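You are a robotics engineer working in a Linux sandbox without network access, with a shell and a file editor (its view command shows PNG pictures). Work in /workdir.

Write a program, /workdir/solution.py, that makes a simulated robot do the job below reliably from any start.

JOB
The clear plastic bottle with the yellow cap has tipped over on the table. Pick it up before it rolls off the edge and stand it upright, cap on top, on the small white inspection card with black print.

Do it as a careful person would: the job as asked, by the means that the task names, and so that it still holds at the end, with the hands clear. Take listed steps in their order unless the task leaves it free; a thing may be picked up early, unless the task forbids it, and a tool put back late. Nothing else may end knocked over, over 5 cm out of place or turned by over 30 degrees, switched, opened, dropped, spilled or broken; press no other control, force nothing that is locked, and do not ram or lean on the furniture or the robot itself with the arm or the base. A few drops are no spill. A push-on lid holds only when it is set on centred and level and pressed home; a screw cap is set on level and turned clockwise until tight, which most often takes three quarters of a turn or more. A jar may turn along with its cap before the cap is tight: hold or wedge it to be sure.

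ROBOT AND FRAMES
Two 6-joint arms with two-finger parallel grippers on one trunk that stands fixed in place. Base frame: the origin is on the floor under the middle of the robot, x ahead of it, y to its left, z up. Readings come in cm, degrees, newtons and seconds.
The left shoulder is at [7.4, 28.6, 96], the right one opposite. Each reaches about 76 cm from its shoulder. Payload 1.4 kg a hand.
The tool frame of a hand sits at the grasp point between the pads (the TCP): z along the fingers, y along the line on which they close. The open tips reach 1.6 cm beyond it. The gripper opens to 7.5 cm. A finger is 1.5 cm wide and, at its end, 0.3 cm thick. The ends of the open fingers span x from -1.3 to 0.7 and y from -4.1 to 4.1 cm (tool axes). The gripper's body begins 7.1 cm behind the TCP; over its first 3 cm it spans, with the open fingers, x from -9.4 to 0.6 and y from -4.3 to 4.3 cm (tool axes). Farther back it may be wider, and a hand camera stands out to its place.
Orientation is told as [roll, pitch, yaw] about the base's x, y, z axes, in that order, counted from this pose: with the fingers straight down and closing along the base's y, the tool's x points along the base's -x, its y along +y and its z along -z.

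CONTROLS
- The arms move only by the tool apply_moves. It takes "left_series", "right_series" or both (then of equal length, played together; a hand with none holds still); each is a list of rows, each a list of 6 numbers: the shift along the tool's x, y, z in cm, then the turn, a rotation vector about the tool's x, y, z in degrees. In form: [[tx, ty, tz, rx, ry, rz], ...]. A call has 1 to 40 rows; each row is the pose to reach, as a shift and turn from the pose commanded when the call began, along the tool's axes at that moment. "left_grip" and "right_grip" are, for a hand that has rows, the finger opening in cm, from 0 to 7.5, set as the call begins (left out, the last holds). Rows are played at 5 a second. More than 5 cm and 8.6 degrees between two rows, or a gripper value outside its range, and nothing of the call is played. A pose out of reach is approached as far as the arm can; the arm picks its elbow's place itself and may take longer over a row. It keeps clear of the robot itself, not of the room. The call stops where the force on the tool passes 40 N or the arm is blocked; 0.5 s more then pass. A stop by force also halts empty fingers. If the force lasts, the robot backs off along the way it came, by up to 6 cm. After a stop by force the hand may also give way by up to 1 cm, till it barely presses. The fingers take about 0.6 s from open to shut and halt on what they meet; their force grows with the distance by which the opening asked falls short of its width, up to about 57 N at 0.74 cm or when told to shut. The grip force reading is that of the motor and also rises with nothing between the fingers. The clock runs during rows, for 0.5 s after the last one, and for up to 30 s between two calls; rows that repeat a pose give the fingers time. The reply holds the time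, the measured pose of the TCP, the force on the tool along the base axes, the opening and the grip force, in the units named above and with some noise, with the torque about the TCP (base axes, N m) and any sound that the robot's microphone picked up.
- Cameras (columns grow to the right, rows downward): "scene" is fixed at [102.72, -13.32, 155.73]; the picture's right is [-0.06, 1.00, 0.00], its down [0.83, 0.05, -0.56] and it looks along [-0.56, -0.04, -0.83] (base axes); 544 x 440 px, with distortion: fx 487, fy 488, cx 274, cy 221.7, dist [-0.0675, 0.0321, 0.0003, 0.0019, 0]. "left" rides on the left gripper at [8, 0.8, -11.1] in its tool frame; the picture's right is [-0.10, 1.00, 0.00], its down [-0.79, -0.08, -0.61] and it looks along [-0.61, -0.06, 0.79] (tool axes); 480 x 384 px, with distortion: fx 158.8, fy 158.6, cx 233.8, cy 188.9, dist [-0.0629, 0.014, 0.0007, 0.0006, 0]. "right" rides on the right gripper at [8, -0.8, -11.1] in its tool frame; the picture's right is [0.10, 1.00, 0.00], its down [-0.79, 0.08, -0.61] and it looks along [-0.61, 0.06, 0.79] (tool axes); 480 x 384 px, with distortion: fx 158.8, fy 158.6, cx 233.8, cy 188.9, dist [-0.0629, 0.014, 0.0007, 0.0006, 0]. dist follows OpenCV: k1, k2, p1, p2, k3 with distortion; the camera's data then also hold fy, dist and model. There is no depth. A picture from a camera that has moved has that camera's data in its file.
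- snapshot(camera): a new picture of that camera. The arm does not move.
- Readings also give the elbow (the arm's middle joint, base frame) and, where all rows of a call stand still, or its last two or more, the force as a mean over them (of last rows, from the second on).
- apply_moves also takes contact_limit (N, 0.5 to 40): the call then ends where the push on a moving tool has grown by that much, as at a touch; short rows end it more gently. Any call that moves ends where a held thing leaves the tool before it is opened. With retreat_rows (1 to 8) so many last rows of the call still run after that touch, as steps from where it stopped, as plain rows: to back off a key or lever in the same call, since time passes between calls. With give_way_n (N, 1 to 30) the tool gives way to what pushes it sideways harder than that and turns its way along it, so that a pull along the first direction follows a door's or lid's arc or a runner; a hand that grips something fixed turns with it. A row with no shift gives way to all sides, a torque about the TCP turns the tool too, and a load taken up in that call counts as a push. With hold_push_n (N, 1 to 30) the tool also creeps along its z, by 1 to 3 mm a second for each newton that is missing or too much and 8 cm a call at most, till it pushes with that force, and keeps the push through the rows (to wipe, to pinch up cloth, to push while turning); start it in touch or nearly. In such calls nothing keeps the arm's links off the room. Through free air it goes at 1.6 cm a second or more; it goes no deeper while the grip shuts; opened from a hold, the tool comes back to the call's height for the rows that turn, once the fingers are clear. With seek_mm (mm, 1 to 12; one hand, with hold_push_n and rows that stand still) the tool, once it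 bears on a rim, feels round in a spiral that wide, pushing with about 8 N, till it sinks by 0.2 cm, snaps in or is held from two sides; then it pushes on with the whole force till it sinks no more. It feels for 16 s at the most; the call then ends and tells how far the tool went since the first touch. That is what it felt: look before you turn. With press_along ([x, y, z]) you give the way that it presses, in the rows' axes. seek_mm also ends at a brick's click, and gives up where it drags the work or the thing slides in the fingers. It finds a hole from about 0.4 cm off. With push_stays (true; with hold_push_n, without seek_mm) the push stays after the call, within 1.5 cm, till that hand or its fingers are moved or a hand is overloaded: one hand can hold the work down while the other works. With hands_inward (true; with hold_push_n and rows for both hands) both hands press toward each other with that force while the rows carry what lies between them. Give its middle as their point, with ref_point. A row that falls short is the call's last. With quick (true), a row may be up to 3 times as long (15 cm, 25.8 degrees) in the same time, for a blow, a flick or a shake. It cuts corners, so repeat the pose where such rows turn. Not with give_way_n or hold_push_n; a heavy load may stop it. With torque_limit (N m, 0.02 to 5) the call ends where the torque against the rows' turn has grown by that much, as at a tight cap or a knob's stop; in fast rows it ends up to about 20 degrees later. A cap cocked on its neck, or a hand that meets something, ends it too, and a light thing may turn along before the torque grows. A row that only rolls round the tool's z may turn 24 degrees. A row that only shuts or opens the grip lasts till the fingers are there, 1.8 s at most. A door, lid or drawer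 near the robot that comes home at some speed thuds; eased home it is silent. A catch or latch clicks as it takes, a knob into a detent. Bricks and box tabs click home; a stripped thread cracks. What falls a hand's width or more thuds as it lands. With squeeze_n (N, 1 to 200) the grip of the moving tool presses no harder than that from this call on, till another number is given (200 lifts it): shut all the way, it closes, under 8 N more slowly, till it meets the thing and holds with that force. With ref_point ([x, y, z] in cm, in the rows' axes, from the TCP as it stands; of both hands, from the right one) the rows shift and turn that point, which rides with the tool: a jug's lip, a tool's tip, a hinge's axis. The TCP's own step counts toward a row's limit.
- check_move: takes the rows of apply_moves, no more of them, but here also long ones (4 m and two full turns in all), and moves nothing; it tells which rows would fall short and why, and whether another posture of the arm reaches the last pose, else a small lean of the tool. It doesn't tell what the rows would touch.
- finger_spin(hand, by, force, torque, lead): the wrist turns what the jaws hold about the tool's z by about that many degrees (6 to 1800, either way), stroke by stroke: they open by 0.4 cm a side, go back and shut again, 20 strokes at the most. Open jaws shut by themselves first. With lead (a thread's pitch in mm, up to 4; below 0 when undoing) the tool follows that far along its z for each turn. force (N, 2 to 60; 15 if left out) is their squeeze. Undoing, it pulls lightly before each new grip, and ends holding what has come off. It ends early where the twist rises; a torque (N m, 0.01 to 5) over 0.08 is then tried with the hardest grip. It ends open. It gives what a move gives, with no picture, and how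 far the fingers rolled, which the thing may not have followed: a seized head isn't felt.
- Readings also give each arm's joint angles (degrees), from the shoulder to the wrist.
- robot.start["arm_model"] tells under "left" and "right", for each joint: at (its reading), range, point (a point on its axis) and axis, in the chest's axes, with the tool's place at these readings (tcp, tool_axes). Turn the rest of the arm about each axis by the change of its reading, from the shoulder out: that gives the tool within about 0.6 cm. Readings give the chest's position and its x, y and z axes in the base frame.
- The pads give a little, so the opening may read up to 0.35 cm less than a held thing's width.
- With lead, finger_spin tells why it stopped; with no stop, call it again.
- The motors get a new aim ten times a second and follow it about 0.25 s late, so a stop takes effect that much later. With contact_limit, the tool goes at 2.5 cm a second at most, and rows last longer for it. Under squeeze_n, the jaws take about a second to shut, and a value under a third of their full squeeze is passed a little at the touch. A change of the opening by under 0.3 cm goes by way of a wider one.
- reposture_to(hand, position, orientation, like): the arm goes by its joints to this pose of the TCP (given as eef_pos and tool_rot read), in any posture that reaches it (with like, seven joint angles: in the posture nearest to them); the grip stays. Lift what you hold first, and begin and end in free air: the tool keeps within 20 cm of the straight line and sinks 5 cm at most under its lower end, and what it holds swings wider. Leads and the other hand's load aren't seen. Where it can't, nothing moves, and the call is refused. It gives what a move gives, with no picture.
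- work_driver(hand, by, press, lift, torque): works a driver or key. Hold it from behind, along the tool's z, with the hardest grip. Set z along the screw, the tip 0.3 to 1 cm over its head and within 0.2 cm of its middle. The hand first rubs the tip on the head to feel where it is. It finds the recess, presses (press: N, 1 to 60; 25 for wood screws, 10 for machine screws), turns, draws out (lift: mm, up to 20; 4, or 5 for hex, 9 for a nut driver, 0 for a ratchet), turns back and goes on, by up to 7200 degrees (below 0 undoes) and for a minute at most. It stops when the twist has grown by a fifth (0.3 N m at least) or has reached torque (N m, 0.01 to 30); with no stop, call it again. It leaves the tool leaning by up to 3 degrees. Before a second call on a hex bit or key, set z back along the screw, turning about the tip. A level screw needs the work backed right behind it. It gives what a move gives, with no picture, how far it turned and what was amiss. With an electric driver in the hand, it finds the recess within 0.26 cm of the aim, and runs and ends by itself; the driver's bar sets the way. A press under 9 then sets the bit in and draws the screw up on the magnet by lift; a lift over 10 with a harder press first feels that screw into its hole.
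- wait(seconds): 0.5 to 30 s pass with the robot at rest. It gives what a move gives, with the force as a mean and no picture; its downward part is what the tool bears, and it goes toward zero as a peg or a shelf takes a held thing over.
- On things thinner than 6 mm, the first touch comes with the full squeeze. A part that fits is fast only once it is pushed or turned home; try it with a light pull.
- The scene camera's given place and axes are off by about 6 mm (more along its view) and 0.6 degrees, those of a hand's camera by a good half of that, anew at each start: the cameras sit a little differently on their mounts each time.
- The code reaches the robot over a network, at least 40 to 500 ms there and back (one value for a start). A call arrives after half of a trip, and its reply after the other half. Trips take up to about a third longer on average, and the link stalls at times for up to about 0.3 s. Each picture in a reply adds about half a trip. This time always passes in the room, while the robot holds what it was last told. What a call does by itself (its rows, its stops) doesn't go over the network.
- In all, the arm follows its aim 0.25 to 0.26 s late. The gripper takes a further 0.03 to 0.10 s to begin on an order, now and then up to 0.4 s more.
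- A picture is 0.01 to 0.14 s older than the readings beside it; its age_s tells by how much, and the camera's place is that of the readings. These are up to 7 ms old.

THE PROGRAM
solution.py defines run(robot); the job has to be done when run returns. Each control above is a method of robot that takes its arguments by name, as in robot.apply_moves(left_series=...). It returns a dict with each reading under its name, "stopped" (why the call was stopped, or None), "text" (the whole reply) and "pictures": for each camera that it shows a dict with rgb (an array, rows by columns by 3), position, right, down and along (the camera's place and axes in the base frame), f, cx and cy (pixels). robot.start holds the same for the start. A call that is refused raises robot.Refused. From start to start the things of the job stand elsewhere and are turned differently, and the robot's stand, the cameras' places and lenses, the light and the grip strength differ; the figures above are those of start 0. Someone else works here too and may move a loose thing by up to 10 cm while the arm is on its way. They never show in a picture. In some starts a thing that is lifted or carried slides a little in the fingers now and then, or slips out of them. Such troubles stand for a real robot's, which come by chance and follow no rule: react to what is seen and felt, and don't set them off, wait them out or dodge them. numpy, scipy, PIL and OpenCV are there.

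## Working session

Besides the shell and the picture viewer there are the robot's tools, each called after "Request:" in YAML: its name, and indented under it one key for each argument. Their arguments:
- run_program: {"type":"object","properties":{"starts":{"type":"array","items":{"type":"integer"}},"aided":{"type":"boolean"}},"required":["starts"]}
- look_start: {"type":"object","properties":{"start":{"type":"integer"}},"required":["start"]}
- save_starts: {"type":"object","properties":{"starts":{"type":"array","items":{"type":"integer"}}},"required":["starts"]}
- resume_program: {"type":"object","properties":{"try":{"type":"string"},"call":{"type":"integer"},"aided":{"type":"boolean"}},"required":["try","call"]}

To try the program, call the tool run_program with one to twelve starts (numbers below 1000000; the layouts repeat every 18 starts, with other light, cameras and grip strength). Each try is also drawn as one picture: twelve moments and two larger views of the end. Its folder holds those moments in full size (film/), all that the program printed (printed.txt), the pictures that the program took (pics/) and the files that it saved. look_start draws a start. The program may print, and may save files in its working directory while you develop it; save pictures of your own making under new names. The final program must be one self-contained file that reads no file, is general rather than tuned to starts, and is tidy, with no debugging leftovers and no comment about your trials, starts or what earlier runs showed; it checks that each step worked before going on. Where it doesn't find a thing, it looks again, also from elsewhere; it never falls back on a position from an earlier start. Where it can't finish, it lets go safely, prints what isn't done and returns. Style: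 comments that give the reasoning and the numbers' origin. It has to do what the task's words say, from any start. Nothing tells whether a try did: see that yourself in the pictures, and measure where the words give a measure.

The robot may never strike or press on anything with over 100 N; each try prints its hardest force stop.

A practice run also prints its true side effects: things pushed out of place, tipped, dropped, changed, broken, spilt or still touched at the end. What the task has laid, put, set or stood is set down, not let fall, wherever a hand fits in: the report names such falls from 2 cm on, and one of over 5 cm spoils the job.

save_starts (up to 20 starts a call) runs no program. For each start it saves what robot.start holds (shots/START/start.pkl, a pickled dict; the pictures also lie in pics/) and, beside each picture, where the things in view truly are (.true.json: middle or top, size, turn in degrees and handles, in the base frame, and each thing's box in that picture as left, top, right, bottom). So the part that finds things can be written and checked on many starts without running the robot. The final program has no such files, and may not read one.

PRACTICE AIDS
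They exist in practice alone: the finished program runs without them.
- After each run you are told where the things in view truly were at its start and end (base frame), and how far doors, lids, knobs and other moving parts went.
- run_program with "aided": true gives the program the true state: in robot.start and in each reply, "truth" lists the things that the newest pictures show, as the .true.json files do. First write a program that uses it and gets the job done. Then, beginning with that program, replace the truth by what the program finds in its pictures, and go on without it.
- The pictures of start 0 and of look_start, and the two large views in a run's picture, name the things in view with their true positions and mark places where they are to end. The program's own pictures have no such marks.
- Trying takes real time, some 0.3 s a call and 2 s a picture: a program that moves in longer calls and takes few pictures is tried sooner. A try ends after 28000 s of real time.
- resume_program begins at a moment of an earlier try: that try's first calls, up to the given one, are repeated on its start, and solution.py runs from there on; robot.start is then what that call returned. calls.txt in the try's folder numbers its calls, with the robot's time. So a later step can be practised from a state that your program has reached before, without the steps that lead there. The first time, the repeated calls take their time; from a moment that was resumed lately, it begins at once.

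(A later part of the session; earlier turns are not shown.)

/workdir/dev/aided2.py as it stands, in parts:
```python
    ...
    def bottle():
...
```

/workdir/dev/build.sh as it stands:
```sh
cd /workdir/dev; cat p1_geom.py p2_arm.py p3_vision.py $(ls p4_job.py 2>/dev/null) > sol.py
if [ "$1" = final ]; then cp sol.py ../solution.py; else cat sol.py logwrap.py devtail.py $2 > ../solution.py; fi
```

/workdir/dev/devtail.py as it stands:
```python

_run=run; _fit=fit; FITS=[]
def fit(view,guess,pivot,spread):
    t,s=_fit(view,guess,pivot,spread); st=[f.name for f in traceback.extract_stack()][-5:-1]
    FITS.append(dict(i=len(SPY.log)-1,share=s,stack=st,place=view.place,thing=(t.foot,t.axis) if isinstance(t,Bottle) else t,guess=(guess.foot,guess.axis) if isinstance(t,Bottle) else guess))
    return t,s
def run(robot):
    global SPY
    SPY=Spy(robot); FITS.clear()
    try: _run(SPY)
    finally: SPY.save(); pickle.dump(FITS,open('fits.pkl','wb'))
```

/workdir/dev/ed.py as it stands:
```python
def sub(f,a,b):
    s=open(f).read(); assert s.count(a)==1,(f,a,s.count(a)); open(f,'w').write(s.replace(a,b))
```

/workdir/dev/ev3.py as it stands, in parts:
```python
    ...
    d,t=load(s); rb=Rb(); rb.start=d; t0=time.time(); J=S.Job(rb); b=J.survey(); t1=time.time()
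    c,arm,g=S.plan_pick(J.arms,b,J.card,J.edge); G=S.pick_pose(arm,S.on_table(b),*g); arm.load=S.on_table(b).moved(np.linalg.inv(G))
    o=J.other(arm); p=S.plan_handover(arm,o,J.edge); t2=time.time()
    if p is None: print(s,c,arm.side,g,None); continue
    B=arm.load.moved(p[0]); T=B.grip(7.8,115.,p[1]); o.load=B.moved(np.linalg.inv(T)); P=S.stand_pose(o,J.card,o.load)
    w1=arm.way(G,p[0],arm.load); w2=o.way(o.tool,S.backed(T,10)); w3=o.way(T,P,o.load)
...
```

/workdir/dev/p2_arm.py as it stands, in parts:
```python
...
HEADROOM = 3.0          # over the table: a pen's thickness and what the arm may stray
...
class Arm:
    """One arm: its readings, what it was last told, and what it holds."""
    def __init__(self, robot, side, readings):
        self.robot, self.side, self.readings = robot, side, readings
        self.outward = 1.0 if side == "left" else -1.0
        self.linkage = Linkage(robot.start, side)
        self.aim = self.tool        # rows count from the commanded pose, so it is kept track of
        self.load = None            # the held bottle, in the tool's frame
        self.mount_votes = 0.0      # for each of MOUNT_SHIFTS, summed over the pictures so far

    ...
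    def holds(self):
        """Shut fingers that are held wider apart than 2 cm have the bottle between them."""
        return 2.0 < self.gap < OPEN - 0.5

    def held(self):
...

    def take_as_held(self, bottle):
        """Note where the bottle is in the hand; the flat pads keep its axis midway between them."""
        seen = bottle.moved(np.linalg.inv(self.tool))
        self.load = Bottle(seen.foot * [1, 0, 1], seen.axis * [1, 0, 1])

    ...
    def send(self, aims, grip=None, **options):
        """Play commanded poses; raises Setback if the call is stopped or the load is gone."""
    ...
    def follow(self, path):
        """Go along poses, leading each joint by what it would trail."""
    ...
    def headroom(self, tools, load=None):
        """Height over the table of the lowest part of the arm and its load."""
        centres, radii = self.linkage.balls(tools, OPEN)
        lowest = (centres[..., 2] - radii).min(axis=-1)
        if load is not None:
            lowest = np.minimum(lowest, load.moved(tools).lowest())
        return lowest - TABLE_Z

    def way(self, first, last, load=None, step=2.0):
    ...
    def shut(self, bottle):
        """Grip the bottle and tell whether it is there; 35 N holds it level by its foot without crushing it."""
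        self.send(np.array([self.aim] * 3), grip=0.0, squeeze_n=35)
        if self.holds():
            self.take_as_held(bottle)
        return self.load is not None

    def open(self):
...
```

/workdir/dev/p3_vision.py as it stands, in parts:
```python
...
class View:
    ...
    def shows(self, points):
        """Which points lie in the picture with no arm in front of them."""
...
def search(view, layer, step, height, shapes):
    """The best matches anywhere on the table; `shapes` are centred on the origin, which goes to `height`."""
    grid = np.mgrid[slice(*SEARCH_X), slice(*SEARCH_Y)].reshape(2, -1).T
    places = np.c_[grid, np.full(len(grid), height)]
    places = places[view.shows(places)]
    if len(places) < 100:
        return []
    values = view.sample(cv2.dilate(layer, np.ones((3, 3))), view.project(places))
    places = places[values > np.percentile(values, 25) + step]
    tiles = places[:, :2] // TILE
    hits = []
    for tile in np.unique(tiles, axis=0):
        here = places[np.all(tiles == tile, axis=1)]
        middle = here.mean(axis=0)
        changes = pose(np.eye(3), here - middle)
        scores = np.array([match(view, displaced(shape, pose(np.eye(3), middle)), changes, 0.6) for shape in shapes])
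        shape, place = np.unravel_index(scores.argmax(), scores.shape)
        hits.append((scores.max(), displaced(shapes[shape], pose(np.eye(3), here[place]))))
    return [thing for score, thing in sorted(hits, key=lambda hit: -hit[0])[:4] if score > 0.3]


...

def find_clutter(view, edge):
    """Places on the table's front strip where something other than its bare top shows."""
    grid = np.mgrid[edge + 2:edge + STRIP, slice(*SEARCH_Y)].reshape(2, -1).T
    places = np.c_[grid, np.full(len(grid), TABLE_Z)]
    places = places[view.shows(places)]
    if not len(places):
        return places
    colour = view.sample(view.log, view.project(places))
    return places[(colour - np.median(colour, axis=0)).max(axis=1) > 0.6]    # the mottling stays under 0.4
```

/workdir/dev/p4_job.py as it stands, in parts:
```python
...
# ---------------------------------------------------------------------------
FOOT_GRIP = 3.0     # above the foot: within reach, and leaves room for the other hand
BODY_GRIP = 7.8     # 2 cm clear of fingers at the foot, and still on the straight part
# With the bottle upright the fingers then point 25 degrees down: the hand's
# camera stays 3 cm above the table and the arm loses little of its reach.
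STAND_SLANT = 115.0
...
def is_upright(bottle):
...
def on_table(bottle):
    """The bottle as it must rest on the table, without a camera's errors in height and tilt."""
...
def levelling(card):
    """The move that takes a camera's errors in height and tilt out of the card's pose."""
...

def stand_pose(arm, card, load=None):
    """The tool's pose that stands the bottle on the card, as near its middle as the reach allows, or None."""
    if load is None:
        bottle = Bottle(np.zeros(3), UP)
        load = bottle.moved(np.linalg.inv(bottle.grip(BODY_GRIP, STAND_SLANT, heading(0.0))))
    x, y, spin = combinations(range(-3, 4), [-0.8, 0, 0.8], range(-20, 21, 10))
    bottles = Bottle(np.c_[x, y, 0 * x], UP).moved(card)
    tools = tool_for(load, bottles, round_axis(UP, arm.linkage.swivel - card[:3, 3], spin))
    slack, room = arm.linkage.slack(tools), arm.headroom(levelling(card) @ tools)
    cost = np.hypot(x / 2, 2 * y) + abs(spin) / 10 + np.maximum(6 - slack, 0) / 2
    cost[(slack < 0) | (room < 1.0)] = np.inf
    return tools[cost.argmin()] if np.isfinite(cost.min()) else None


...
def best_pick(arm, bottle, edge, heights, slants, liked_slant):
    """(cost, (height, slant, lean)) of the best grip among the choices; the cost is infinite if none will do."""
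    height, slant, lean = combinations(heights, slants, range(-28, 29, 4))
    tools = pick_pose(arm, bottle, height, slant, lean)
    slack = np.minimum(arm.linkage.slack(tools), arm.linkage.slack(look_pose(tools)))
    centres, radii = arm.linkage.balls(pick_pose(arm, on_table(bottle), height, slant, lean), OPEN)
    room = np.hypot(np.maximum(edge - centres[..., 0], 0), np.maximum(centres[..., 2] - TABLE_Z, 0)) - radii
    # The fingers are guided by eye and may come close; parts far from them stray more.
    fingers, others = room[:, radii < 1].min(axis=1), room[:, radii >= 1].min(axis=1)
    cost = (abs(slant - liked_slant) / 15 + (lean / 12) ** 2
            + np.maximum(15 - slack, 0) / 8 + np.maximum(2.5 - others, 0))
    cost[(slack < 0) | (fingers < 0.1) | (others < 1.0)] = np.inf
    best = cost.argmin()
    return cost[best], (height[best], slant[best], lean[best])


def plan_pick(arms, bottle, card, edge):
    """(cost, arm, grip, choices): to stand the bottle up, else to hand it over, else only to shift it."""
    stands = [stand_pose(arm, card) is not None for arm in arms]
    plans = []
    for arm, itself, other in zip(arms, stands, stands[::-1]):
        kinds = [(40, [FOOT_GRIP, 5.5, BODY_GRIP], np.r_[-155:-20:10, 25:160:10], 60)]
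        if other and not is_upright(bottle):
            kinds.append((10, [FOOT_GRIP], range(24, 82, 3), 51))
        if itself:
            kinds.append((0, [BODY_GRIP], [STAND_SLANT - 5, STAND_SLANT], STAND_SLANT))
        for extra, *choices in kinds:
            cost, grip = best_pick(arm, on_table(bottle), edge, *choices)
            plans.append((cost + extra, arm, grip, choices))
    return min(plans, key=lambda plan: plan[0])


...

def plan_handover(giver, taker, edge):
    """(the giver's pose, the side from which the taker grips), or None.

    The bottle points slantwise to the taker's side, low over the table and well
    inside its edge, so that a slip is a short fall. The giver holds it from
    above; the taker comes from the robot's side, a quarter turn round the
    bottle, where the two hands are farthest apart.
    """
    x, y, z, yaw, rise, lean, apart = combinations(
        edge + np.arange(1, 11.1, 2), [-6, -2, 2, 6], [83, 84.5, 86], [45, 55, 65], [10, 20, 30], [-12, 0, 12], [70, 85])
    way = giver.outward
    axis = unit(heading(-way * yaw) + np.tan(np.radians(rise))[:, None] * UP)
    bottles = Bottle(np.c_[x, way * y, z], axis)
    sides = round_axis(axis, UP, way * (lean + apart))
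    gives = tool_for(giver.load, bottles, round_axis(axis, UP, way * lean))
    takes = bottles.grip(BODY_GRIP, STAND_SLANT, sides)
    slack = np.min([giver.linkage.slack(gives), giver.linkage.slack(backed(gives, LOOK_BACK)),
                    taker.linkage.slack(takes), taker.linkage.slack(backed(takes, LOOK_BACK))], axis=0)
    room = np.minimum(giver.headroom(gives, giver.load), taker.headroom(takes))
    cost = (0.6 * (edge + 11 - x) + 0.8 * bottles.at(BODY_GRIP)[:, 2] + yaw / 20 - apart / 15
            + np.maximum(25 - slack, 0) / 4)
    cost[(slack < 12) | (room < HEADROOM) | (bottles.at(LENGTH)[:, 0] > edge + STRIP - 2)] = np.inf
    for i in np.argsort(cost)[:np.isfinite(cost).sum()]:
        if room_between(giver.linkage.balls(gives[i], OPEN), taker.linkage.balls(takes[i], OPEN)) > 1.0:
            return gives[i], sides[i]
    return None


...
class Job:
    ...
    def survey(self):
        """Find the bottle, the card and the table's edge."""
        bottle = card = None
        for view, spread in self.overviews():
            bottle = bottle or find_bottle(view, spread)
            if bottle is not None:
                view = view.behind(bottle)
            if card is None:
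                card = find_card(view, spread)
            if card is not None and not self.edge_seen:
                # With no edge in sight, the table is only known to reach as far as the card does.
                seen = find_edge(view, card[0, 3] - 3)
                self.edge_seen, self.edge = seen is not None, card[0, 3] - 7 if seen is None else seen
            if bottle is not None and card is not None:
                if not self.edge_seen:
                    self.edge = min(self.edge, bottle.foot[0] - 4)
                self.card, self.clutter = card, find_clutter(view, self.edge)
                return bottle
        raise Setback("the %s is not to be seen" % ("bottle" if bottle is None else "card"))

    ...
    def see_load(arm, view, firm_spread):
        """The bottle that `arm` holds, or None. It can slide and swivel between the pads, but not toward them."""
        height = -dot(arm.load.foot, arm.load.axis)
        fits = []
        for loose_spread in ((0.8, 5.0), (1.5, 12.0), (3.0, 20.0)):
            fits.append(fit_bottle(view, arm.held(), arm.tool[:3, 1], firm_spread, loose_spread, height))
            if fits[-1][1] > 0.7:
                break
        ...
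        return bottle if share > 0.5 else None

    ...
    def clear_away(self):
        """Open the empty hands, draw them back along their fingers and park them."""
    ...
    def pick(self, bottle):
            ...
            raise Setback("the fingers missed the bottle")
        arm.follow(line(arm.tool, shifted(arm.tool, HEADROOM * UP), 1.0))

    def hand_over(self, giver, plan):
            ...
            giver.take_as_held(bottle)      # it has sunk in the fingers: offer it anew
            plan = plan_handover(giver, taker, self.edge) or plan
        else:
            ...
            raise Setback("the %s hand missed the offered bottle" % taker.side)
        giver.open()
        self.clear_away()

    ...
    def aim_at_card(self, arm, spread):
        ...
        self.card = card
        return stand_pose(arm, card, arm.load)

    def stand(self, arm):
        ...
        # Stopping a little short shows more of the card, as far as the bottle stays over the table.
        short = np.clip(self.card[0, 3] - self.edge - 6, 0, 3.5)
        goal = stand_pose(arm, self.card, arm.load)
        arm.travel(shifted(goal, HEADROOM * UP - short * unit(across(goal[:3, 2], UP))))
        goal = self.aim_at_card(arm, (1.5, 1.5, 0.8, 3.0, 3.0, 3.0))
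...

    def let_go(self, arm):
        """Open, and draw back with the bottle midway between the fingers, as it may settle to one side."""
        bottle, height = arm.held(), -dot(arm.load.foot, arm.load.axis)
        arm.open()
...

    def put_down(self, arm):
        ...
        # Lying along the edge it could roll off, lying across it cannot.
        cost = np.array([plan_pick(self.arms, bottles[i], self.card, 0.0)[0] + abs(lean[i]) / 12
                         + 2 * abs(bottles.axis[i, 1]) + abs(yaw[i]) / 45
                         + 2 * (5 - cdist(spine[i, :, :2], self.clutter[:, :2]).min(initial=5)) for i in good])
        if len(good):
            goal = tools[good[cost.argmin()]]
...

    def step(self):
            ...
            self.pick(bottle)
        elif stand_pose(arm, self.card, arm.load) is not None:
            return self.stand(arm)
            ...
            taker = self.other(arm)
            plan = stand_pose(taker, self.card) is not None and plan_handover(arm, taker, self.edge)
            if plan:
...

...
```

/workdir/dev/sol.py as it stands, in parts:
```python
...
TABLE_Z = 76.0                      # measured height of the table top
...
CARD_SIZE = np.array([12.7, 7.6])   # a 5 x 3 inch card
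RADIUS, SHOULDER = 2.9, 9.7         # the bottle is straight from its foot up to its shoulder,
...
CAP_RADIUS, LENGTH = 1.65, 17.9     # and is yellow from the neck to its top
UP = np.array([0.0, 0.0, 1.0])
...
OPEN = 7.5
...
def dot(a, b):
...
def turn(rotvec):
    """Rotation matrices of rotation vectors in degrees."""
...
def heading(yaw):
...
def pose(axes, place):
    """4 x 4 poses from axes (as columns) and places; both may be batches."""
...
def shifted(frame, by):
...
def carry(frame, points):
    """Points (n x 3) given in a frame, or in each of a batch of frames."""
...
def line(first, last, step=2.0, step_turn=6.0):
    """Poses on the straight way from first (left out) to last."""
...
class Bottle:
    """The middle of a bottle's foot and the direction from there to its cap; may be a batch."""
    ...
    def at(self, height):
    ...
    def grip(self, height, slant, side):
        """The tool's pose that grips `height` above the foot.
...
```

```bash
cd /workdir/dev && python - <<'E'
from ed import sub
sub('p2_arm.py','''        """Shut fingers that are held wider apart than 2 cm have the bottle between them."""
        return 2.0 < self.gap < OPEN - 0.5
''','''        """Fingers that press while they are still over 2 cm apart have the bottle between them."""
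        return 2.0 < self.gap < OPEN - 0.5 and self.readings[self.side + "_grasp_force"] > 10
''')
sub('p2_arm.py','''        """Grip the bottle and tell whether it is there; 35 N holds it level by its foot without crushing it."""
        self.send(np.array([self.aim] * 3), grip=0.0, squeeze_n=35)
''','''        """Grip the bottle and tell whether it is there. It is stiff and smooth, so it gets the full squeeze."""
        self.send(np.array([self.aim] * 4), grip=0.0)
''')
sub('p4_job.py','''def stand_pose(arm, card, load=None):
    """The tool's pose that stands the bottle on the card, as near its middle as the reach allows, or None."""
''','''def plan_stand(arm, card):
    """(cost, tool pose or None) to stand the bottle on the card, as near its middle as the reach allows."""
    load = arm.load
''')
sub('p4_job.py','''    return tools[cost.argmin()] if np.isfinite(cost.min()) else None
''','''    return cost.min(), tools[cost.argmin()] if np.isfinite(cost.min()) else None
''')
sub('p4_job.py','''    stands = [stand_pose(arm, card) is not None for arm in arms]
''','''    stands = [2 * plan_stand(arm, card)[0] for arm in arms]
''')
sub('p4_job.py','''        if other and not is_upright(bottle):
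            kinds.append((10, [FOOT_GRIP], range(24, 82, 3), 51))
        if itself:
            kinds.append((0, [BODY_GRIP], [STAND_SLANT - 5, STAND_SLANT], STAND_SLANT))
''','''        kinds.append((itself, [BODY_GRIP], [STAND_SLANT - 5, STAND_SLANT], STAND_SLANT))
        if not is_upright(bottle):
            kinds.append((10 + other, [FOOT_GRIP], range(24, 82, 3), 51))
''')
sub('p4_job.py','''        return stand_pose(arm, card, arm.load)
''','''        return plan_stand(arm, card)[1]
''')
sub('p4_job.py','''        short = np.clip(self.card[0, 3] - self.edge - 6, 0, 3.5)
        goal = stand_pose(arm, self.card, arm.load)
''','''        goal = plan_stand(arm, self.card)[1]
        short = np.clip(goal[0, 3] - self.edge - 8, 0, 3.5)
''')
sub('p4_job.py','elif stand_pose(arm, self.card, arm.load) is not None:','elif plan_stand(arm, self.card)[1] is not None:')
sub('p4_job.py','plan = stand_pose(taker, self.card) is not None and','plan = plan_stand(taker, self.card)[1] is not None and')
E
sh build.sh; cat > cov.py <<'E'
from common import *; import sol as S,time,sys
class Rb: pass
d,t=load(7); rb=Rb(); rb.start=d; arms=[S.Arm(rb,h,dict(d)) for h in('left','right')]
c=t['inspection card']; card=S.pose(S.turn(S.UP*c['yaw']),np.array(c['centre'])+[0,0,.1])
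print('yaw -180..165 step 15; middle of the bottle at x,y')
for x in (62,66,70,74,78,82):
    o=''
    for y in (12,0,-12,-24):
        for yaw in range(-180,180,15):
            u=S.heading(float(yaw)); b=S.Bottle(np.array([x,y,78.9])-8.9*u,u)
            c,arm,g,_=S.plan_pick(arms,b,card,57.5)
            o+='.' if not np.isfinite(c) else ('S' if g[0]==7.8 and c<40 else 'H' if c<40 else 'p')
        o+='  '
    print(x,o)
E
time python cov.py
```

```text
yaw -180..165 step 15; middle of the bottle at x,y
62 ppppHHHHHHHHHHHHHHHppppp  ppppHHSHHHHHHHHHHpppppSp  pppppSSSHHHHHHppppppSSpp  pppppSSpHHHHppppppSSSppp  
66 pppppHHHHHHHHHHHHHpppppp  ppppppHHHHHHHHHHpppppppp  pppppSSHHHHHHHpppppppSpp  pppppSpppppppppppppSSppp  
70 pppp..HHHHHHHHHHp..ppppp  pp.pp..HHHHHHHHppp..pp.p  pppppp..HHHHHpppppp..ppp  ppppppppppppppppppppSppp  
74 ppp....HHHHHHHHH....ppp.  ........HHHHHHppp.......  p.ppp....ppHpppppp....pp  ppppp...ppppppppp....ppp  
78 ........HHHHHHH.........  ........................  ..........ppppppp.......  .........pppppppp.......  
82 ........................  ........................  ........................  ..........ppppp.........  
real	0m15.510s
user	0m14.632s
sys	0m1.006s
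```

Request:
run_program:
  starts: [19,21,23,24,25,26,28,30,32,33,34,36]
  aided: true

```text
start 19: the program ran to its end; ended at 58 s after 30 calls; force stops 0; side effects: none; picture: runs/010_start19/film.png
truly, at the start (base frame, cm): cleaner bottle middle [72.8, 19.4, 78.8], turned -90.0 degrees; inspection card middle [67.4, 1.0, 76.1], turned -148.0 degrees; pen middle [61.5, 20.2, 76.4], turned -90.0 degrees
truly, at the end (base frame, cm): cleaner bottle middle [67.8, 1.4, 85.0], turned -126.0 degrees; inspection card middle [67.6, 1.1, 76.1], turned -148.0 degrees; pen middle [61.5, 20.2, 76.4], turned -90.0 degrees; bottle cap middle [67.8, 1.4, 93.2], turned -126.0 degrees
The bottle stands on the card.

start 21: the program ran to its end; ended at 58 s after 29 calls; force stops 0; side effects: none; picture: runs/010_start21/film.png
truly, at the start (base frame, cm): cleaner bottle middle [67.8, 18.5, 78.8], turned -90.0 degrees; inspection card middle [58.3, -15.7, 76.1], turned 118.0 degrees; pen middle [56.5, 19.3, 76.4], turned -90.0 degrees
truly, at the end (base frame, cm): cleaner bottle middle [58.6, -15.6, 85.0], turned -144.0 degrees; inspection card middle [58.6, -15.6, 76.1], turned 118.0 degrees; bottle cap middle [58.6, -15.6, 93.2], turned -144.0 degrees; pen middle [56.5, 19.3, 76.4], turned -90.0 degrees
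The bottle stands on the card.

start 23: the program ran to its end; ended at 51 s after 30 calls; force stops 0; side effects: none; picture: runs/010_start23/film.png
truly, at the start (base frame, cm): cleaner bottle middle [67.7, -6.3, 78.8], turned -90.0 degrees; inspection card middle [65.3, -25.1, 76.1], turned -110.0 degrees; pen middle [56.5, -5.6, 76.4], turned -90.0 degrees
truly, at the end (base frame, cm): cleaner bottle middle [65.8, -24.7, 85.0], turned -152.0 degrees; inspection card middle [65.6, -25.1, 76.1], turned -110.0 degrees; bottle cap middle [65.8, -24.7, 93.2], turned -152.0 degrees; pen middle [56.5, -5.6, 76.4], turned -90.0 degrees
The bottle stands on the card.

start 24: the program ran to its end; ended at 51 s after 29 calls; force stops 0; side effects: none; picture: runs/010_start24/film.png
truly, at the start (base frame, cm): cleaner bottle middle [67.7, -6.4, 78.8], turned -90.0 degrees; inspection card middle [61.1, -20.5, 76.1], turned 174.0 degrees; pen middle [56.5, -5.7, 76.4], turned -90.0 degrees
truly, at the end (base frame, cm): cleaner bottle middle [61.7, -20.2, 85.0], turned -147.0 degrees; inspection card middle [61.1, -20.5, 76.1], turned 174.0 degrees; bottle cap middle [61.7, -20.2, 93.2], turned -147.0 degrees; pen middle [56.5, -5.7, 76.4], turned -90.0 degrees
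The bottle stands on the card.

start 25: the program ran to its end; ended at 49 s after 30 calls; force stops 0; side effects: none; picture: runs/010_start25/film.png
truly, at the start (base frame, cm): cleaner bottle middle [72.8, 3.9, 78.8], turned -90.0 degrees; inspection card middle [73.0, -16.4, 76.1], turned 148.0 degrees; pen middle [61.5, 4.6, 76.4], turned -90.0 degrees
truly, at the end (base frame, cm): cleaner bottle middle [73.5, -16.3, 85.0], turned -142.0 degrees; inspection card middle [73.0, -16.4, 76.1], turned 148.0 degrees; bottle cap middle [73.5, -16.3, 93.2], turned -142.0 degrees; pen middle [61.5, 4.6, 76.4], turned -90.0 degrees
The bottle stands on the card.

start 26: the program ran to its end; ended at 54 s after 30 calls; force stops 0; side effects: none; picture: runs/010_start26/film.png
truly, at the start (base frame, cm): cleaner bottle middle [72.8, 6.7, 78.8], turned -90.0 degrees; inspection card middle [64.0, -24.5, 76.1], turned -160.0 degrees; pen middle [61.5, 7.4, 76.4], turned -90.0 degrees
truly, at the end (base frame, cm): cleaner bottle middle [65.2, -23.9, 85.0], turned -139.0 degrees; inspection card middle [64.0, -24.5, 76.1], turned -160.0 degrees; bottle cap middle [65.2, -23.9, 93.2], turned -139.0 degrees; pen middle [61.5, 7.4, 76.4], turned -90.0 degrees
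The bottle stands on the card.

start 28: the program ran to its end; ended at 149 s after 69 calls; force stops 0; side effects: none; picture: runs/010_start28/film.png
truly, at the start (base frame, cm): cleaner bottle middle [72.7, 13.1, 78.8], turned -90.0 degrees; inspection card middle [63.2, -19.4, 76.1], turned 165.0 degrees; pen middle [61.5, 13.8, 76.4], turned -90.0 degrees
truly, at the end (base frame, cm): cleaner bottle middle [63.5, -19.3, 85.0], turned -121.0 degrees; inspection card middle [63.2, -19.4, 76.1], turned 165.0 degrees; bottle cap middle [63.5, -19.3, 93.2], turned -121.0 degrees; pen middle [61.5, 13.8, 76.4], turned -90.0 degrees
Setback: the bottle slipped out of the left hand.
Setback: the bottle slipped out of the left hand.
Setback: the bottle slipped out of the left hand.
The bottle stands on the card.

start 30: the program ran to its end; ended at 61 s after 30 calls; force stops 0; side effects: none; picture: runs/010_start30/film.png
truly, at the start (base frame, cm): cleaner bottle middle [72.7, -0.9, 78.9], turned -89.0 degrees; inspection card middle [72.9, -14.1, 76.1], turned -164.0 degrees; pen middle [61.5, -0.1, 76.4], turned -90.0 degrees
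truly, at the end (base frame, cm): cleaner bottle middle [73.3, -13.9, 85.0], turned -143.0 degrees; inspection card middle [72.9, -14.1, 76.1], turned -164.0 degrees; bottle cap middle [73.3, -13.9, 93.2], turned -143.0 degrees; pen middle [61.5, -0.1, 76.4], turned -90.0 degrees
The bottle stands on the card.

start 32: the program ran to its end; ended at 64 s after 30 calls; force stops 0; side effects: none; picture: runs/010_start32/film.png
truly, at the start (base frame, cm): cleaner bottle middle [72.7, 12.0, 78.8], turned -90.0 degrees; inspection card middle [70.1, -11.4, 76.1], turned 32.0 degrees; pen middle [61.5, 12.7, 76.4], turned -90.0 degrees
truly, at the end (base frame, cm): cleaner bottle middle [70.5, -11.2, 85.0], turned -146.0 degrees; inspection card middle [70.4, -11.3, 76.1], turned 32.0 degrees; bottle cap middle [70.5, -11.2, 93.2], turned -146.0 degrees; pen middle [61.5, 12.7, 76.4], turned -90.0 degrees
The bottle stands on the card.

start 33: the program ran to its end; ended at 60 s after 30 calls; force stops 0; side effects: none; picture: runs/010_start33/film.png
truly, at the start (base frame, cm): cleaner bottle middle [72.8, 3.3, 78.8], turned -89.0 degrees; inspection card middle [69.6, -14.5, 76.1], turned -70.0 degrees; pen middle [61.5, 4.0, 76.4], turned -90.0 degrees
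truly, at the end (base frame, cm): cleaner bottle middle [69.8, -14.2, 85.0], turned -149.0 degrees; inspection card middle [69.9, -14.5, 76.1], turned -70.0 degrees; bottle cap middle [69.8, -14.2, 93.2], turned -149.0 degrees; pen middle [61.5, 4.0, 76.4], turned -90.0 degrees
The bottle stands on the card.

start 34: the program ran to its end; ended at 74 s after 43 calls; force stops 0; side effects: none; picture: runs/010_start34/film.png
truly, at the start (base frame, cm): cleaner bottle middle [67.8, 24.5, 78.8], turned -90.0 degrees; inspection card middle [58.8, 6.9, 76.1], turned -26.0 degrees; pen middle [56.5, 25.3, 76.4], turned -90.0 degrees
truly, at the end (base frame, cm): cleaner bottle middle [59.2, 7.3, 85.0], turned 28.0 degrees; inspection card middle [58.8, 6.9, 76.1], turned -26.0 degrees; pen middle [56.5, 25.3, 76.4], turned -90.0 degrees; bottle cap middle [59.2, 7.3, 93.2], turned 28.0 degrees
Setback: the bottle slipped out of the left hand.
The bottle stands on the card.

start 36: the program ran to its end; ended at 54 s after 30 calls; force stops 0; side effects: none; picture: runs/010_start36/film.png
truly, at the start (base frame, cm): cleaner bottle middle [72.8, -6.0, 78.8], turned -90.0 degrees; inspection card middle [63.9, -28.1, 76.1], turned 117.0 degrees; pen middle [61.5, -5.3, 76.4], turned -90.0 degrees
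truly, at the end (base frame, cm): cleaner bottle middle [64.4, -28.2, 85.0], turned -154.0 degrees; inspection card middle [64.3, -28.1, 76.1], turned 117.0 degrees; bottle cap middle [64.4, -28.2, 93.2], turned -154.0 degrees; pen middle [61.5, -5.3, 76.4], turned -90.0 degrees
The bottle stands on the card.
```

```bash
cd /workdir/dev && for r in 010_start28 010_start34; do python tl.py $r | grep -e 'pick/shut' -e 'step/pick l' -e 'hand_over/travel l' -e 'clear_away/open' | cut -c1-170; echo; done; python tl.py 010_start26 12 28 | cut -c1-170; python ft.py 010_start26 9 40
```

```text
6 step/pick/shut l 13.0 4 [66.6 13.  78.8] gap 5.59 ([72.8, 13.0, 78.8], -89.0, 91) [-4.7 -0.3  4. ]   
7 step/pick l 14.8 4 [66.8 13.  81.7] gap 5.59 ([72.9, 12.9, 81.5], -89.0, 91) [-4.5 -0.4  4.2]   
8 step/hand_over/travel l 18.1 16 [67.3  4.8 84.3] gap 0.0 ([72.1, 6.9, 78.9], -106.0, 90) [3.4 4.  5.3]  stopped in row 11 (left hand): the held thing left the tool; the
9 clear_away/open l 19.9 2 [67.3  4.8 84.3] gap 7.49 ([72.1, 6.9, 78.9], -106.0, 90) [3.5 4.1 5.3]   
19 step/pick/shut l 42.6 4 [66.   8.6 78.8] gap 5.72 ([72.1, 6.8, 78.9], -105.0, 90) [-4.7 -0.3  4.3]   
20 step/pick l 44.9 4 [66.6  8.4 82.9] gap 4.92 ([71.8, 6.8, 79.0], -113.0, 99) [-1.1 -0.3  6.6]   
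21 step/hand_over/travel l 47.5 13 [67.2  4.7 84.5] gap 0.02 ([71.7, 3.2, 78.9], -128.0, 90) [2. 1. 7.]  stopped in row 7 (left hand): the held thing left the tool; the c
22 clear_away/open l 49.3 2 [67.2  4.8 84.5] gap 7.53 ([71.7, 3.2, 78.9], -128.0, 90) [2.1 0.9 7. ]   
32 step/pick/shut l 70.8 4 [66.5  7.2 79. ] gap 5.57 ([71.8, 3.2, 78.8], -130.0, 91) [-4.4 -0.2  4.9]   
33 step/pick l 72.6 4 [66.6  7.3 81.8] gap 5.57 ([71.8, 3.3, 81.4], -130.0, 91) [-4.3 -0.3  5. ]   
34 step/hand_over/travel l 75.6 10 [67.2  4.  85.8] gap 0.0 ([70.7, 2.2, 78.9], -136.0, 90) [5.1 0.7 6.1]  stopped in row 10 (left hand): the held thing left the tool; th
35 clear_away/open l 77.6 2 [67.2  4.1 85.8] gap 7.53 ([70.7, 2.2, 78.9], -136.0, 90) [5.1 0.7 6.1]   
45 step/pick/shut l 99.2 4 [66.   6.5 79. ] gap 5.62 ([70.7, 2.1, 78.9], -135.0, 90) [-4.5  0.1  4.5]   
46 step/pick l 101.1 4 [66.   6.6 81.9] gap 5.6 ([70.6, 2.2, 81.6], -135.0, 90) [-4.3  0.   4.6]   
47 step/hand_over/travel l 103.8 8 [66.8 -0.3 84.6] gap 5.57 ([69.4, -5.7, 86.6], -123.0, 70) [-4.3  0.   4.6]   

6 step/pick/shut l 10.1 4 [61.6 24.4 78.1] gap 5.59 ([67.8, 24.4, 78.8], -89.0, 91) [-5.4 -0.2  3.1]   
7 step/pick l 11.6 4 [61.7 24.4 81.4] gap 5.58 ([67.9, 24.5, 82.0], -89.0, 90) [-5.3 -0.2  3.2]   
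8 step/hand_over/travel l 14.0 16 [64.3 14.4 83.6] gap 0.0 ([66.8, 12.7, 78.9], 82.0, 90) [ 1.7 -0.6  5.3]  stopped in row 9 (left hand): the held thing left the tool; th
9 clear_away/open l 15.5 2 [64.3 14.6 83.5] gap 7.46 ([66.8, 12.8, 78.9], 82.0, 90) [ 1.6 -0.6  5.3]   
19 step/pick/shut l 33.3 4 [60.7 13.7 78.7] gap 5.58 ([66.9, 12.7, 78.8], 83.0, 90) [-5.1 -0.4  3.6]   
20 step/pick l 34.7 4 [60.7 13.7 82. ] gap 5.58 ([66.8, 12.7, 82.1], 83.0, 90) [-5.  -0.4  3.6]   
21 step/hand_over/travel l 38.4 15 [65.1  3.9 84.3] gap 5.53 ([67.5, -2.1, 86.6], 24.0, 71) [-5.3 -0.5  4.3]   

12 step/hand_over/look snapshot ['right']  
13 step/hand_over/move r 24.9 6 [69.1 -4.1 88.8] gap 7.48 ([70.0, -6.0, 87.6], -142.0, 69) [-1.3 -1.8 -0.9]   
14 step/hand_over/shut r 26.7 4 [69.2 -4.  88.9] gap 5.64 ([70.0, -6.0, 87.6], -142.0, 69) [-1.2 -1.9 -1. ]   
15 step/hand_over/open l 28.2 2 [67.8 -0.5 85.6] gap 7.5 ([69.9, -6.0, 87.3], -142.0, 70) [-3.9 -0.5  4.7]   
16 step/hand_over/clear_away l 30.0 5 [64.2  4.9 88. ] gap 7.5 ([69.9, -6.0, 87.2], -142.0, 70) [-3.9 -0.6 11.7]   
17 step/hand_over/clear_away/park/travel l 33.7 15 [ 39.9  30.  101.2] gap 7.5 ([69.9, -6.0, 87.2], -142.0, 70) [-21.2 -36.   25.5]   
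18 step/stand/travel r 37.8 17 [ 64.4 -24.   86.7] gap 5.64 ([64.4, -24.4, 86.0], -146.0, 1) [ 0.7 -0.4  0.2]   
19 step/stand/aim_at_card/look snapshot ['right']  
20 step/stand/move r 39.4 2 [ 64.3 -23.9  87.3] gap 5.64 ([64.3, -24.4, 86.6], -146.0, 1) [ 0.7 -0.5  0.2]   
21 step/stand/aim_at_card/look snapshot ['right']  
22 step/stand/touch_down r 41.6 5 [ 64.3 -23.6  85.7] gap 5.64 ([64.4, -24.3, 85.1], -146.0, 2) [ 0.6 -0.7  0.2]   
23 step/stand/touch_down r 42.7 2 [ 64.5 -23.7  85.7] gap 5.64 ([64.6, -24.3, 85.1], -146.0, 2) [ 0.6 -0.6  0.2]   
24 step/stand/let_go/open r 44.0 2 [ 64.6 -23.8  85.8] gap 7.47 ([65.2, -23.9, 85.0], -139.0, 0) [ 0.5 -0.2  0.8]   
25 step/stand/let_go/look snapshot ['right']  
26 step/stand/let_go r 47.7 12 [ 53.6 -24.9  90.3] gap 7.47 ([65.2, -23.9, 85.0], -139.0, 0) [ 1.  -0.3 12.7]   
27 step/stand/look snapshot ['right']  
28 finish/clear_away/park/travel l 49.5 3 [ 39.9  30.  100.9] gap 7.5 ([65.2, -23.9, 85.0], -139.0, 0) [-16.2 -54.   24.9]   
10 right see_load/fit_bottle 0.86 [65.87  2.18 86.21] [ 0.41 -0.84  0.35] from [66.4   2.09 84.4 ] mount [-0.2 -0.1 -0.2]
12 right hand_over/fit_bottle 0.78 [65.76  2.51 86.06] [ 0.42 -0.84  0.35] from [65.87  2.18 86.21] mount [-0.2 -0.2 -0.4]
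19 right see_load/fit_bottle 0.87 [ 64.21 -24.06  78.6 ] [-0.02 -0.01  1.  ] from [ 64.29 -24.02  78.79] mount [-0.2 -0.2 -0.4]
19 right stand/aim_at_card 1.0 [ 64.55 -23.9   77.78] [-0.06 -0.01  1.  ] from [ 64.35 -23.85  75.98] mount [-0.2 -0.2 -0.4]
21 right see_load/fit_bottle 0.87 [ 64.39 -23.83  79.2 ] [-0.05 -0.01  1.  ] from [ 64.39 -23.87  79.22] mount [-0.2 -0.2 -0.4]
21 right stand/aim_at_card 1.0 [ 64.51 -23.63  77.84] [-0.06 -0.02  1.  ] from [ 64.55 -23.9   77.78] mount [-0.2 -0.2 -0.4]
25 right let_go/fit_bottle 0.74 [ 65.1 -23.3  77.5] [-0.04 -0.03  1.  ] from [ 64.84 -23.62  77.57] mount [-0.2 -0.2 -0.4]
27 right stand/fit_bottle 0.99 [ 65.45 -23.79  78.34] [-0.03 -0.02  1.  ] from [ 65.1 -23.3  77.5] mount [-0.2 -0.1 -0.2]
27 right step/stand 1.0 [ 64.15 -24.3   78.43] [-0.07 -0.02  1.  ] from [ 64.51 -23.63  77.84] mount [-0.2 -0.1 -0.2]
```

```bash
cd /workdir/dev && python - <<'E'
from ed import sub
sub('p4_job.py','''FOOT_GRIP = 3.0     # above the foot: within reach, and leaves room for the other hand
BODY_GRIP = 7.8     # 2 cm clear of fingers at the foot, and still on the straight part
''','''# Heights above the bottle's foot. The first hand grips as near the balance as its reach
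# allows; the second 1 cm clear of the first one's fingers, and still on the straight part.
BALANCE, FOOT_GRIPS, BODY_GRIP = 6.5, (2.5, 3.0, 4.0, 5.0), 7.8
''')
sub('p4_job.py','''    cost = (abs(slant - liked_slant) / 15 + (lean / 12) ** 2
''','''    cost = (abs(slant - liked_slant) / 15 + (lean / 12) ** 2 + (height - BALANCE) ** 2 / 5
''')
sub('p4_job.py','[(40, [FOOT_GRIP, 5.5, BODY_GRIP]','[(40, [2.0, 3.5, 5.5, BODY_GRIP]')
sub('p4_job.py','(10 + other, [FOOT_GRIP],','(10 + other, FOOT_GRIPS,')
sub('p4_job.py','range(-28, 29, 4))','range(-32, 33, 4))')
sub('p4_job.py','def plan_handover(giver, taker, edge):','''def crowding(bottles, clutter):
    """By how many cm each bottle, seen from above, comes nearer than 2 cm to anything on the table."""
    spines = [bottles.at(height)[:, :2] for height in np.linspace(2, LENGTH - 2, 6)]
    return np.max([(RADIUS + 2 - cdist(spine, clutter[:, :2])).max(axis=1, initial=0) for spine in spines], axis=0)


def plan_handover(giver, taker, edge, clutter):''')
sub('p4_job.py','''            + np.maximum(25 - slack, 0) / 4)''','''            + np.maximum(25 - slack, 0) / 4 + 1.5 * crowding(bottles, clutter))''')
sub('p4_job.py','plan_handover(giver, taker, self.edge) or','plan_handover(giver, taker, self.edge, self.clutter) or')
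sub('p4_job.py','plan_handover(arm, taker, self.edge)','plan_handover(arm, taker, self.edge, self.clutter)')
sub('p4_job.py','find_clutter(view, self.edge)','find_clutter(view, self.edge, card)')
sub('p3_vision.py','''def find_clutter(view, edge):
    """Places on the table's front strip where something other than its bare top shows."""''','''def find_clutter(view, edge, card):
    """Places on the table's front strip where something other than its bare top or the card shows."""''')
sub('p3_vision.py','''    places = places[view.shows(places)]
    if not len(places):''','''    off_card = np.any(abs(carry(np.linalg.inv(card), places)[:, :2]) > CARD_SIZE / 2 + 1.5, axis=1)
    places = places[view.shows(places) & off_card]
    if not len(places):''')
sub('p4_job.py','''        cost = np.array([plan_pick(self.arms, bottles[i], self.card, 0.0)[0] + abs(lean[i]) / 12
                         + 2 * abs(bottles.axis[i, 1]) + abs(yaw[i]) / 45
                         + 2 * (5 - cdist(spine[i, :, :2], self.clutter[:, :2]).min(initial=5)) for i in good])
''','''        card = carry(self.card, np.mgrid[-5:6:5, -3:4:3, :1].reshape(3, -1).T)
        cost = (abs(lean) / 12 + 2 * abs(bottles.axis[:, 1]) + abs(yaw) / 45
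                + 2 * crowding(bottles, self.clutter) + crowding(bottles, card))[good]
        cost += [plan_pick(self.arms, bottles[i], self.card, 0.0)[0] for i in good]
''')
sub('p2_arm.py','''        self.mount_votes = 0.0 ''','''        self.sunk = 0.0             # how much lower than its readings the hand was last found to be
        self.mount_votes = 0.0 ''')
sub('p2_arm.py','''        return lowest - TABLE_Z
''','''        return lowest - TABLE_Z - max(self.sunk, 0)
''')
sub('p4_job.py','''        arm.follow(line(arm.tool, shifted(arm.tool, HEADROOM * UP), 1.0))
''','''        arm.sunk = (bottle.at(grip[0]) - on_table(bottle).at(grip[0]))[2]
        arm.follow(line(arm.tool, shifted(arm.tool, HEADROOM * UP), 1.0))
''')
sub('p4_job.py','''        giver.open()
        self.clear_away()''','''        taker.sunk = giver.sunk + (taker.held().at(giver.grip_height()) - giver.held().at(giver.grip_height()))[2]
        giver.open()
        self.clear_away()''')
sub('p2_arm.py','''    def take_as_held(''','''    def grip_height(self):
        return -dot(self.load.foot, self.load.axis)

    def take_as_held(''')
sub('p4_job.py','''        height = -dot(arm.load.foot, arm.load.axis)
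        fits''','''        fits''')
sub('p4_job.py','firm_spread, loose_spread, height))','firm_spread, loose_spread, arm.grip_height()))')
sub('p4_job.py','arm.held(), -dot(arm.load.foot, arm.load.axis)','arm.held(), arm.grip_height()')
sub('p4_job.py','arm.headroom(levelling(card) @ tools)','arm.headroom(levelling(card) @ tools) + max(arm.sunk, 0)')
E
sh build.sh; sed -i 's/c,arm,g=S.plan_pick/c,arm,g,_=S.plan_pick/; s/plan_handover(arm,o,J.edge)/plan_handover(arm,o,J.edge,J.clutter)/; s/S.stand_pose(o,J.card,o.load)/S.plan_stand(o,J.card)[1]/' ev3.py; python ev3.py
```

```text
0 57.1 13 l [16.2  3.  24.  -8.   4.4] foot [66.1  6.  86. ] [-65.   10.   83.4] slack [29. 22.  5. 14. 22.] room [4. 8.] [1.  0.1]
1 57.3 13 l [10.8  5.  48.  -4.  15.9] foot [64.3  6.  83. ] [-65.   20.   89.5] slack [33. 33. 13. 11. 28.] room [2.3 4.5] [1.  0.1]
2 58.3 13 l [14.5  4.  24.  -8.  10.5] foot [67.3  2.  86. ] [-65.   10.   80.5] slack [21. 19. 11.  9. 19.] room [2.6 7. ] [1.  0.1]
3 52.7 19 l [10.4  5.  51.   0.  42.9] foot [63.7  6.  83. ] [-65.   20.   89.5] slack [32. 38. 32. 13. 38.] room [2.2 4.4] [0.8 0.1]
4 58.4 15 l [14.1  4.  24.  -4.  15.1] foot [67.4  2.  86. ] [-65.   10.   80.5] slack [20. 19. 15. 13. 18.] room [2.6 6.8] [0.8 0.1]
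5 50.3 15 l [11.7  5.  39.  -8.  17.7] foot [61.3  2.  83. ] [-55.   10.   68.8] slack [31. 27. 16. 14. 27.] room [1.7 5. ] [0.8 0.1]
6 51.4 12 l [12.4  5.  36.  -8.  12.7] foot [62.4  2.  84.5] [-55.   10.   83.4] slack [28. 26. 12.  9. 26.] room [2.6 5.7] [0.8 0.1]
7 56.2 13 l [12.   5.  39.  -8.  12.5] foot [65.2  2.  84.5] [-65.   20.   89.5] slack [30. 35. 11.  6. 35.] room [2.5 5.4] [1.  0.1]
8 57.2 14 l [12.   5.  36.  -4.  15.6] foot [66.2  2.  84.5] [-65.   20.   89.5] slack [26. 28. 14.  9. 28.] room [2.6 5.7] [1.2 0.1]
9 60.4 10 l [11.2  5.  39.   0.  19.1] foot [65.4  2.  84.5] [-65.   20.   89.5] slack [28. 34. 18. 11. 34.] room [2.5 5. ] [1.  0.1]
10 57.6 15 l [10.9  5.  45.   0.  14.7] foot [64.6  6.  83. ] [-65.   20.   89.5] slack [37. 32. 13. 12. 32.] room [2.3 5. ] [0.9 0.1]
11 55.7 16 l [10.4  5.  51.   0.  23.5] foot [64.7  6.  83. ] [-65.   20.   89.5] slack [25. 30. 21.  4.  6.] room [2.2 3.6] [1.  0.1]
12 55.9 17 l [12.7  4.  33.  -4.  15.5] foot [64.9  2.  84.5] [-65.   10.   80.5] slack [28. 37. 15. 13. 33.] room [2.5 5.5] [1.1 0.1]
13 57.7 21 l [12.9  4.  33.  -8.  15.2] foot [66.7  2.  86. ] [-65.   20.   89.5] slack [30. 25. 15. 13. 25.] room [3.2 6.8] [1.2 0.1]
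14 55.6 36 l [10.7  5.  48.   0.  19.2] foot [64.6  6.  83. ] [-65.   20.   89.5] slack [31. 31. 17. 11. 31.] room [2.3 4.5] [0.9 0.1]
15 56.7 19 l [12.6  4.  36.  -4.  13.2] foot [65.7  6.  84.5] [-65.   10.   80.5] slack [28. 24. 12. 13. 24.] room [2.4 5.6] [1.1 0.1]
16 52.4 23 l [10.4  5.  51.   0.  51.1] foot [63.4  6.  83. ] [-65.   20.   89.5] slack [35. 40. 35. 12. 40.] room [2.2 3.9] [1.  0.1]
17 56.3 15 l [10.8  5.  45.   0.  18.1] foot [65.3  6.  83. ] [-65.   20.   89.5] slack [31. 26. 16.  6. 26.] room [2.3 5. ] [1.1 0.1]
```

```bash
cd /workdir/dev && sh build.sh && grep -n "FOOT_GRIPS\|sunk\|def crowding" sol.py && ls /workdir/runs | tail -3
```

```text
250:        self.sunk = 0.0             # how much lower than its readings the hand was last found to be
328:        return lowest - TABLE_Z - max(self.sunk, 0)
643:BALANCE, FOOT_GRIPS, BODY_GRIP = 6.5, (2.5, 3.0, 4.0, 5.0), 7.8
691:    slack, room = arm.linkage.slack(tools), arm.headroom(levelling(card) @ tools) + max(arm.sunk, 0)
734:            kinds.append((10 + other, FOOT_GRIPS, range(24, 82, 3), 51))
745:def crowding(bottles, clutter):
910:        arm.sunk = (bottle.at(grip[0]) - on_table(bottle).at(grip[0]))[2]
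926:            giver.take_as_held(bottle)      # it has sunk in the fingers: offer it anew
937:        taker.sunk = giver.sunk + (taker.held().at(giver.grip_height()) - giver.held().at(giver.grip_height()))[2]
010_start33
010_start34
010_start36
```

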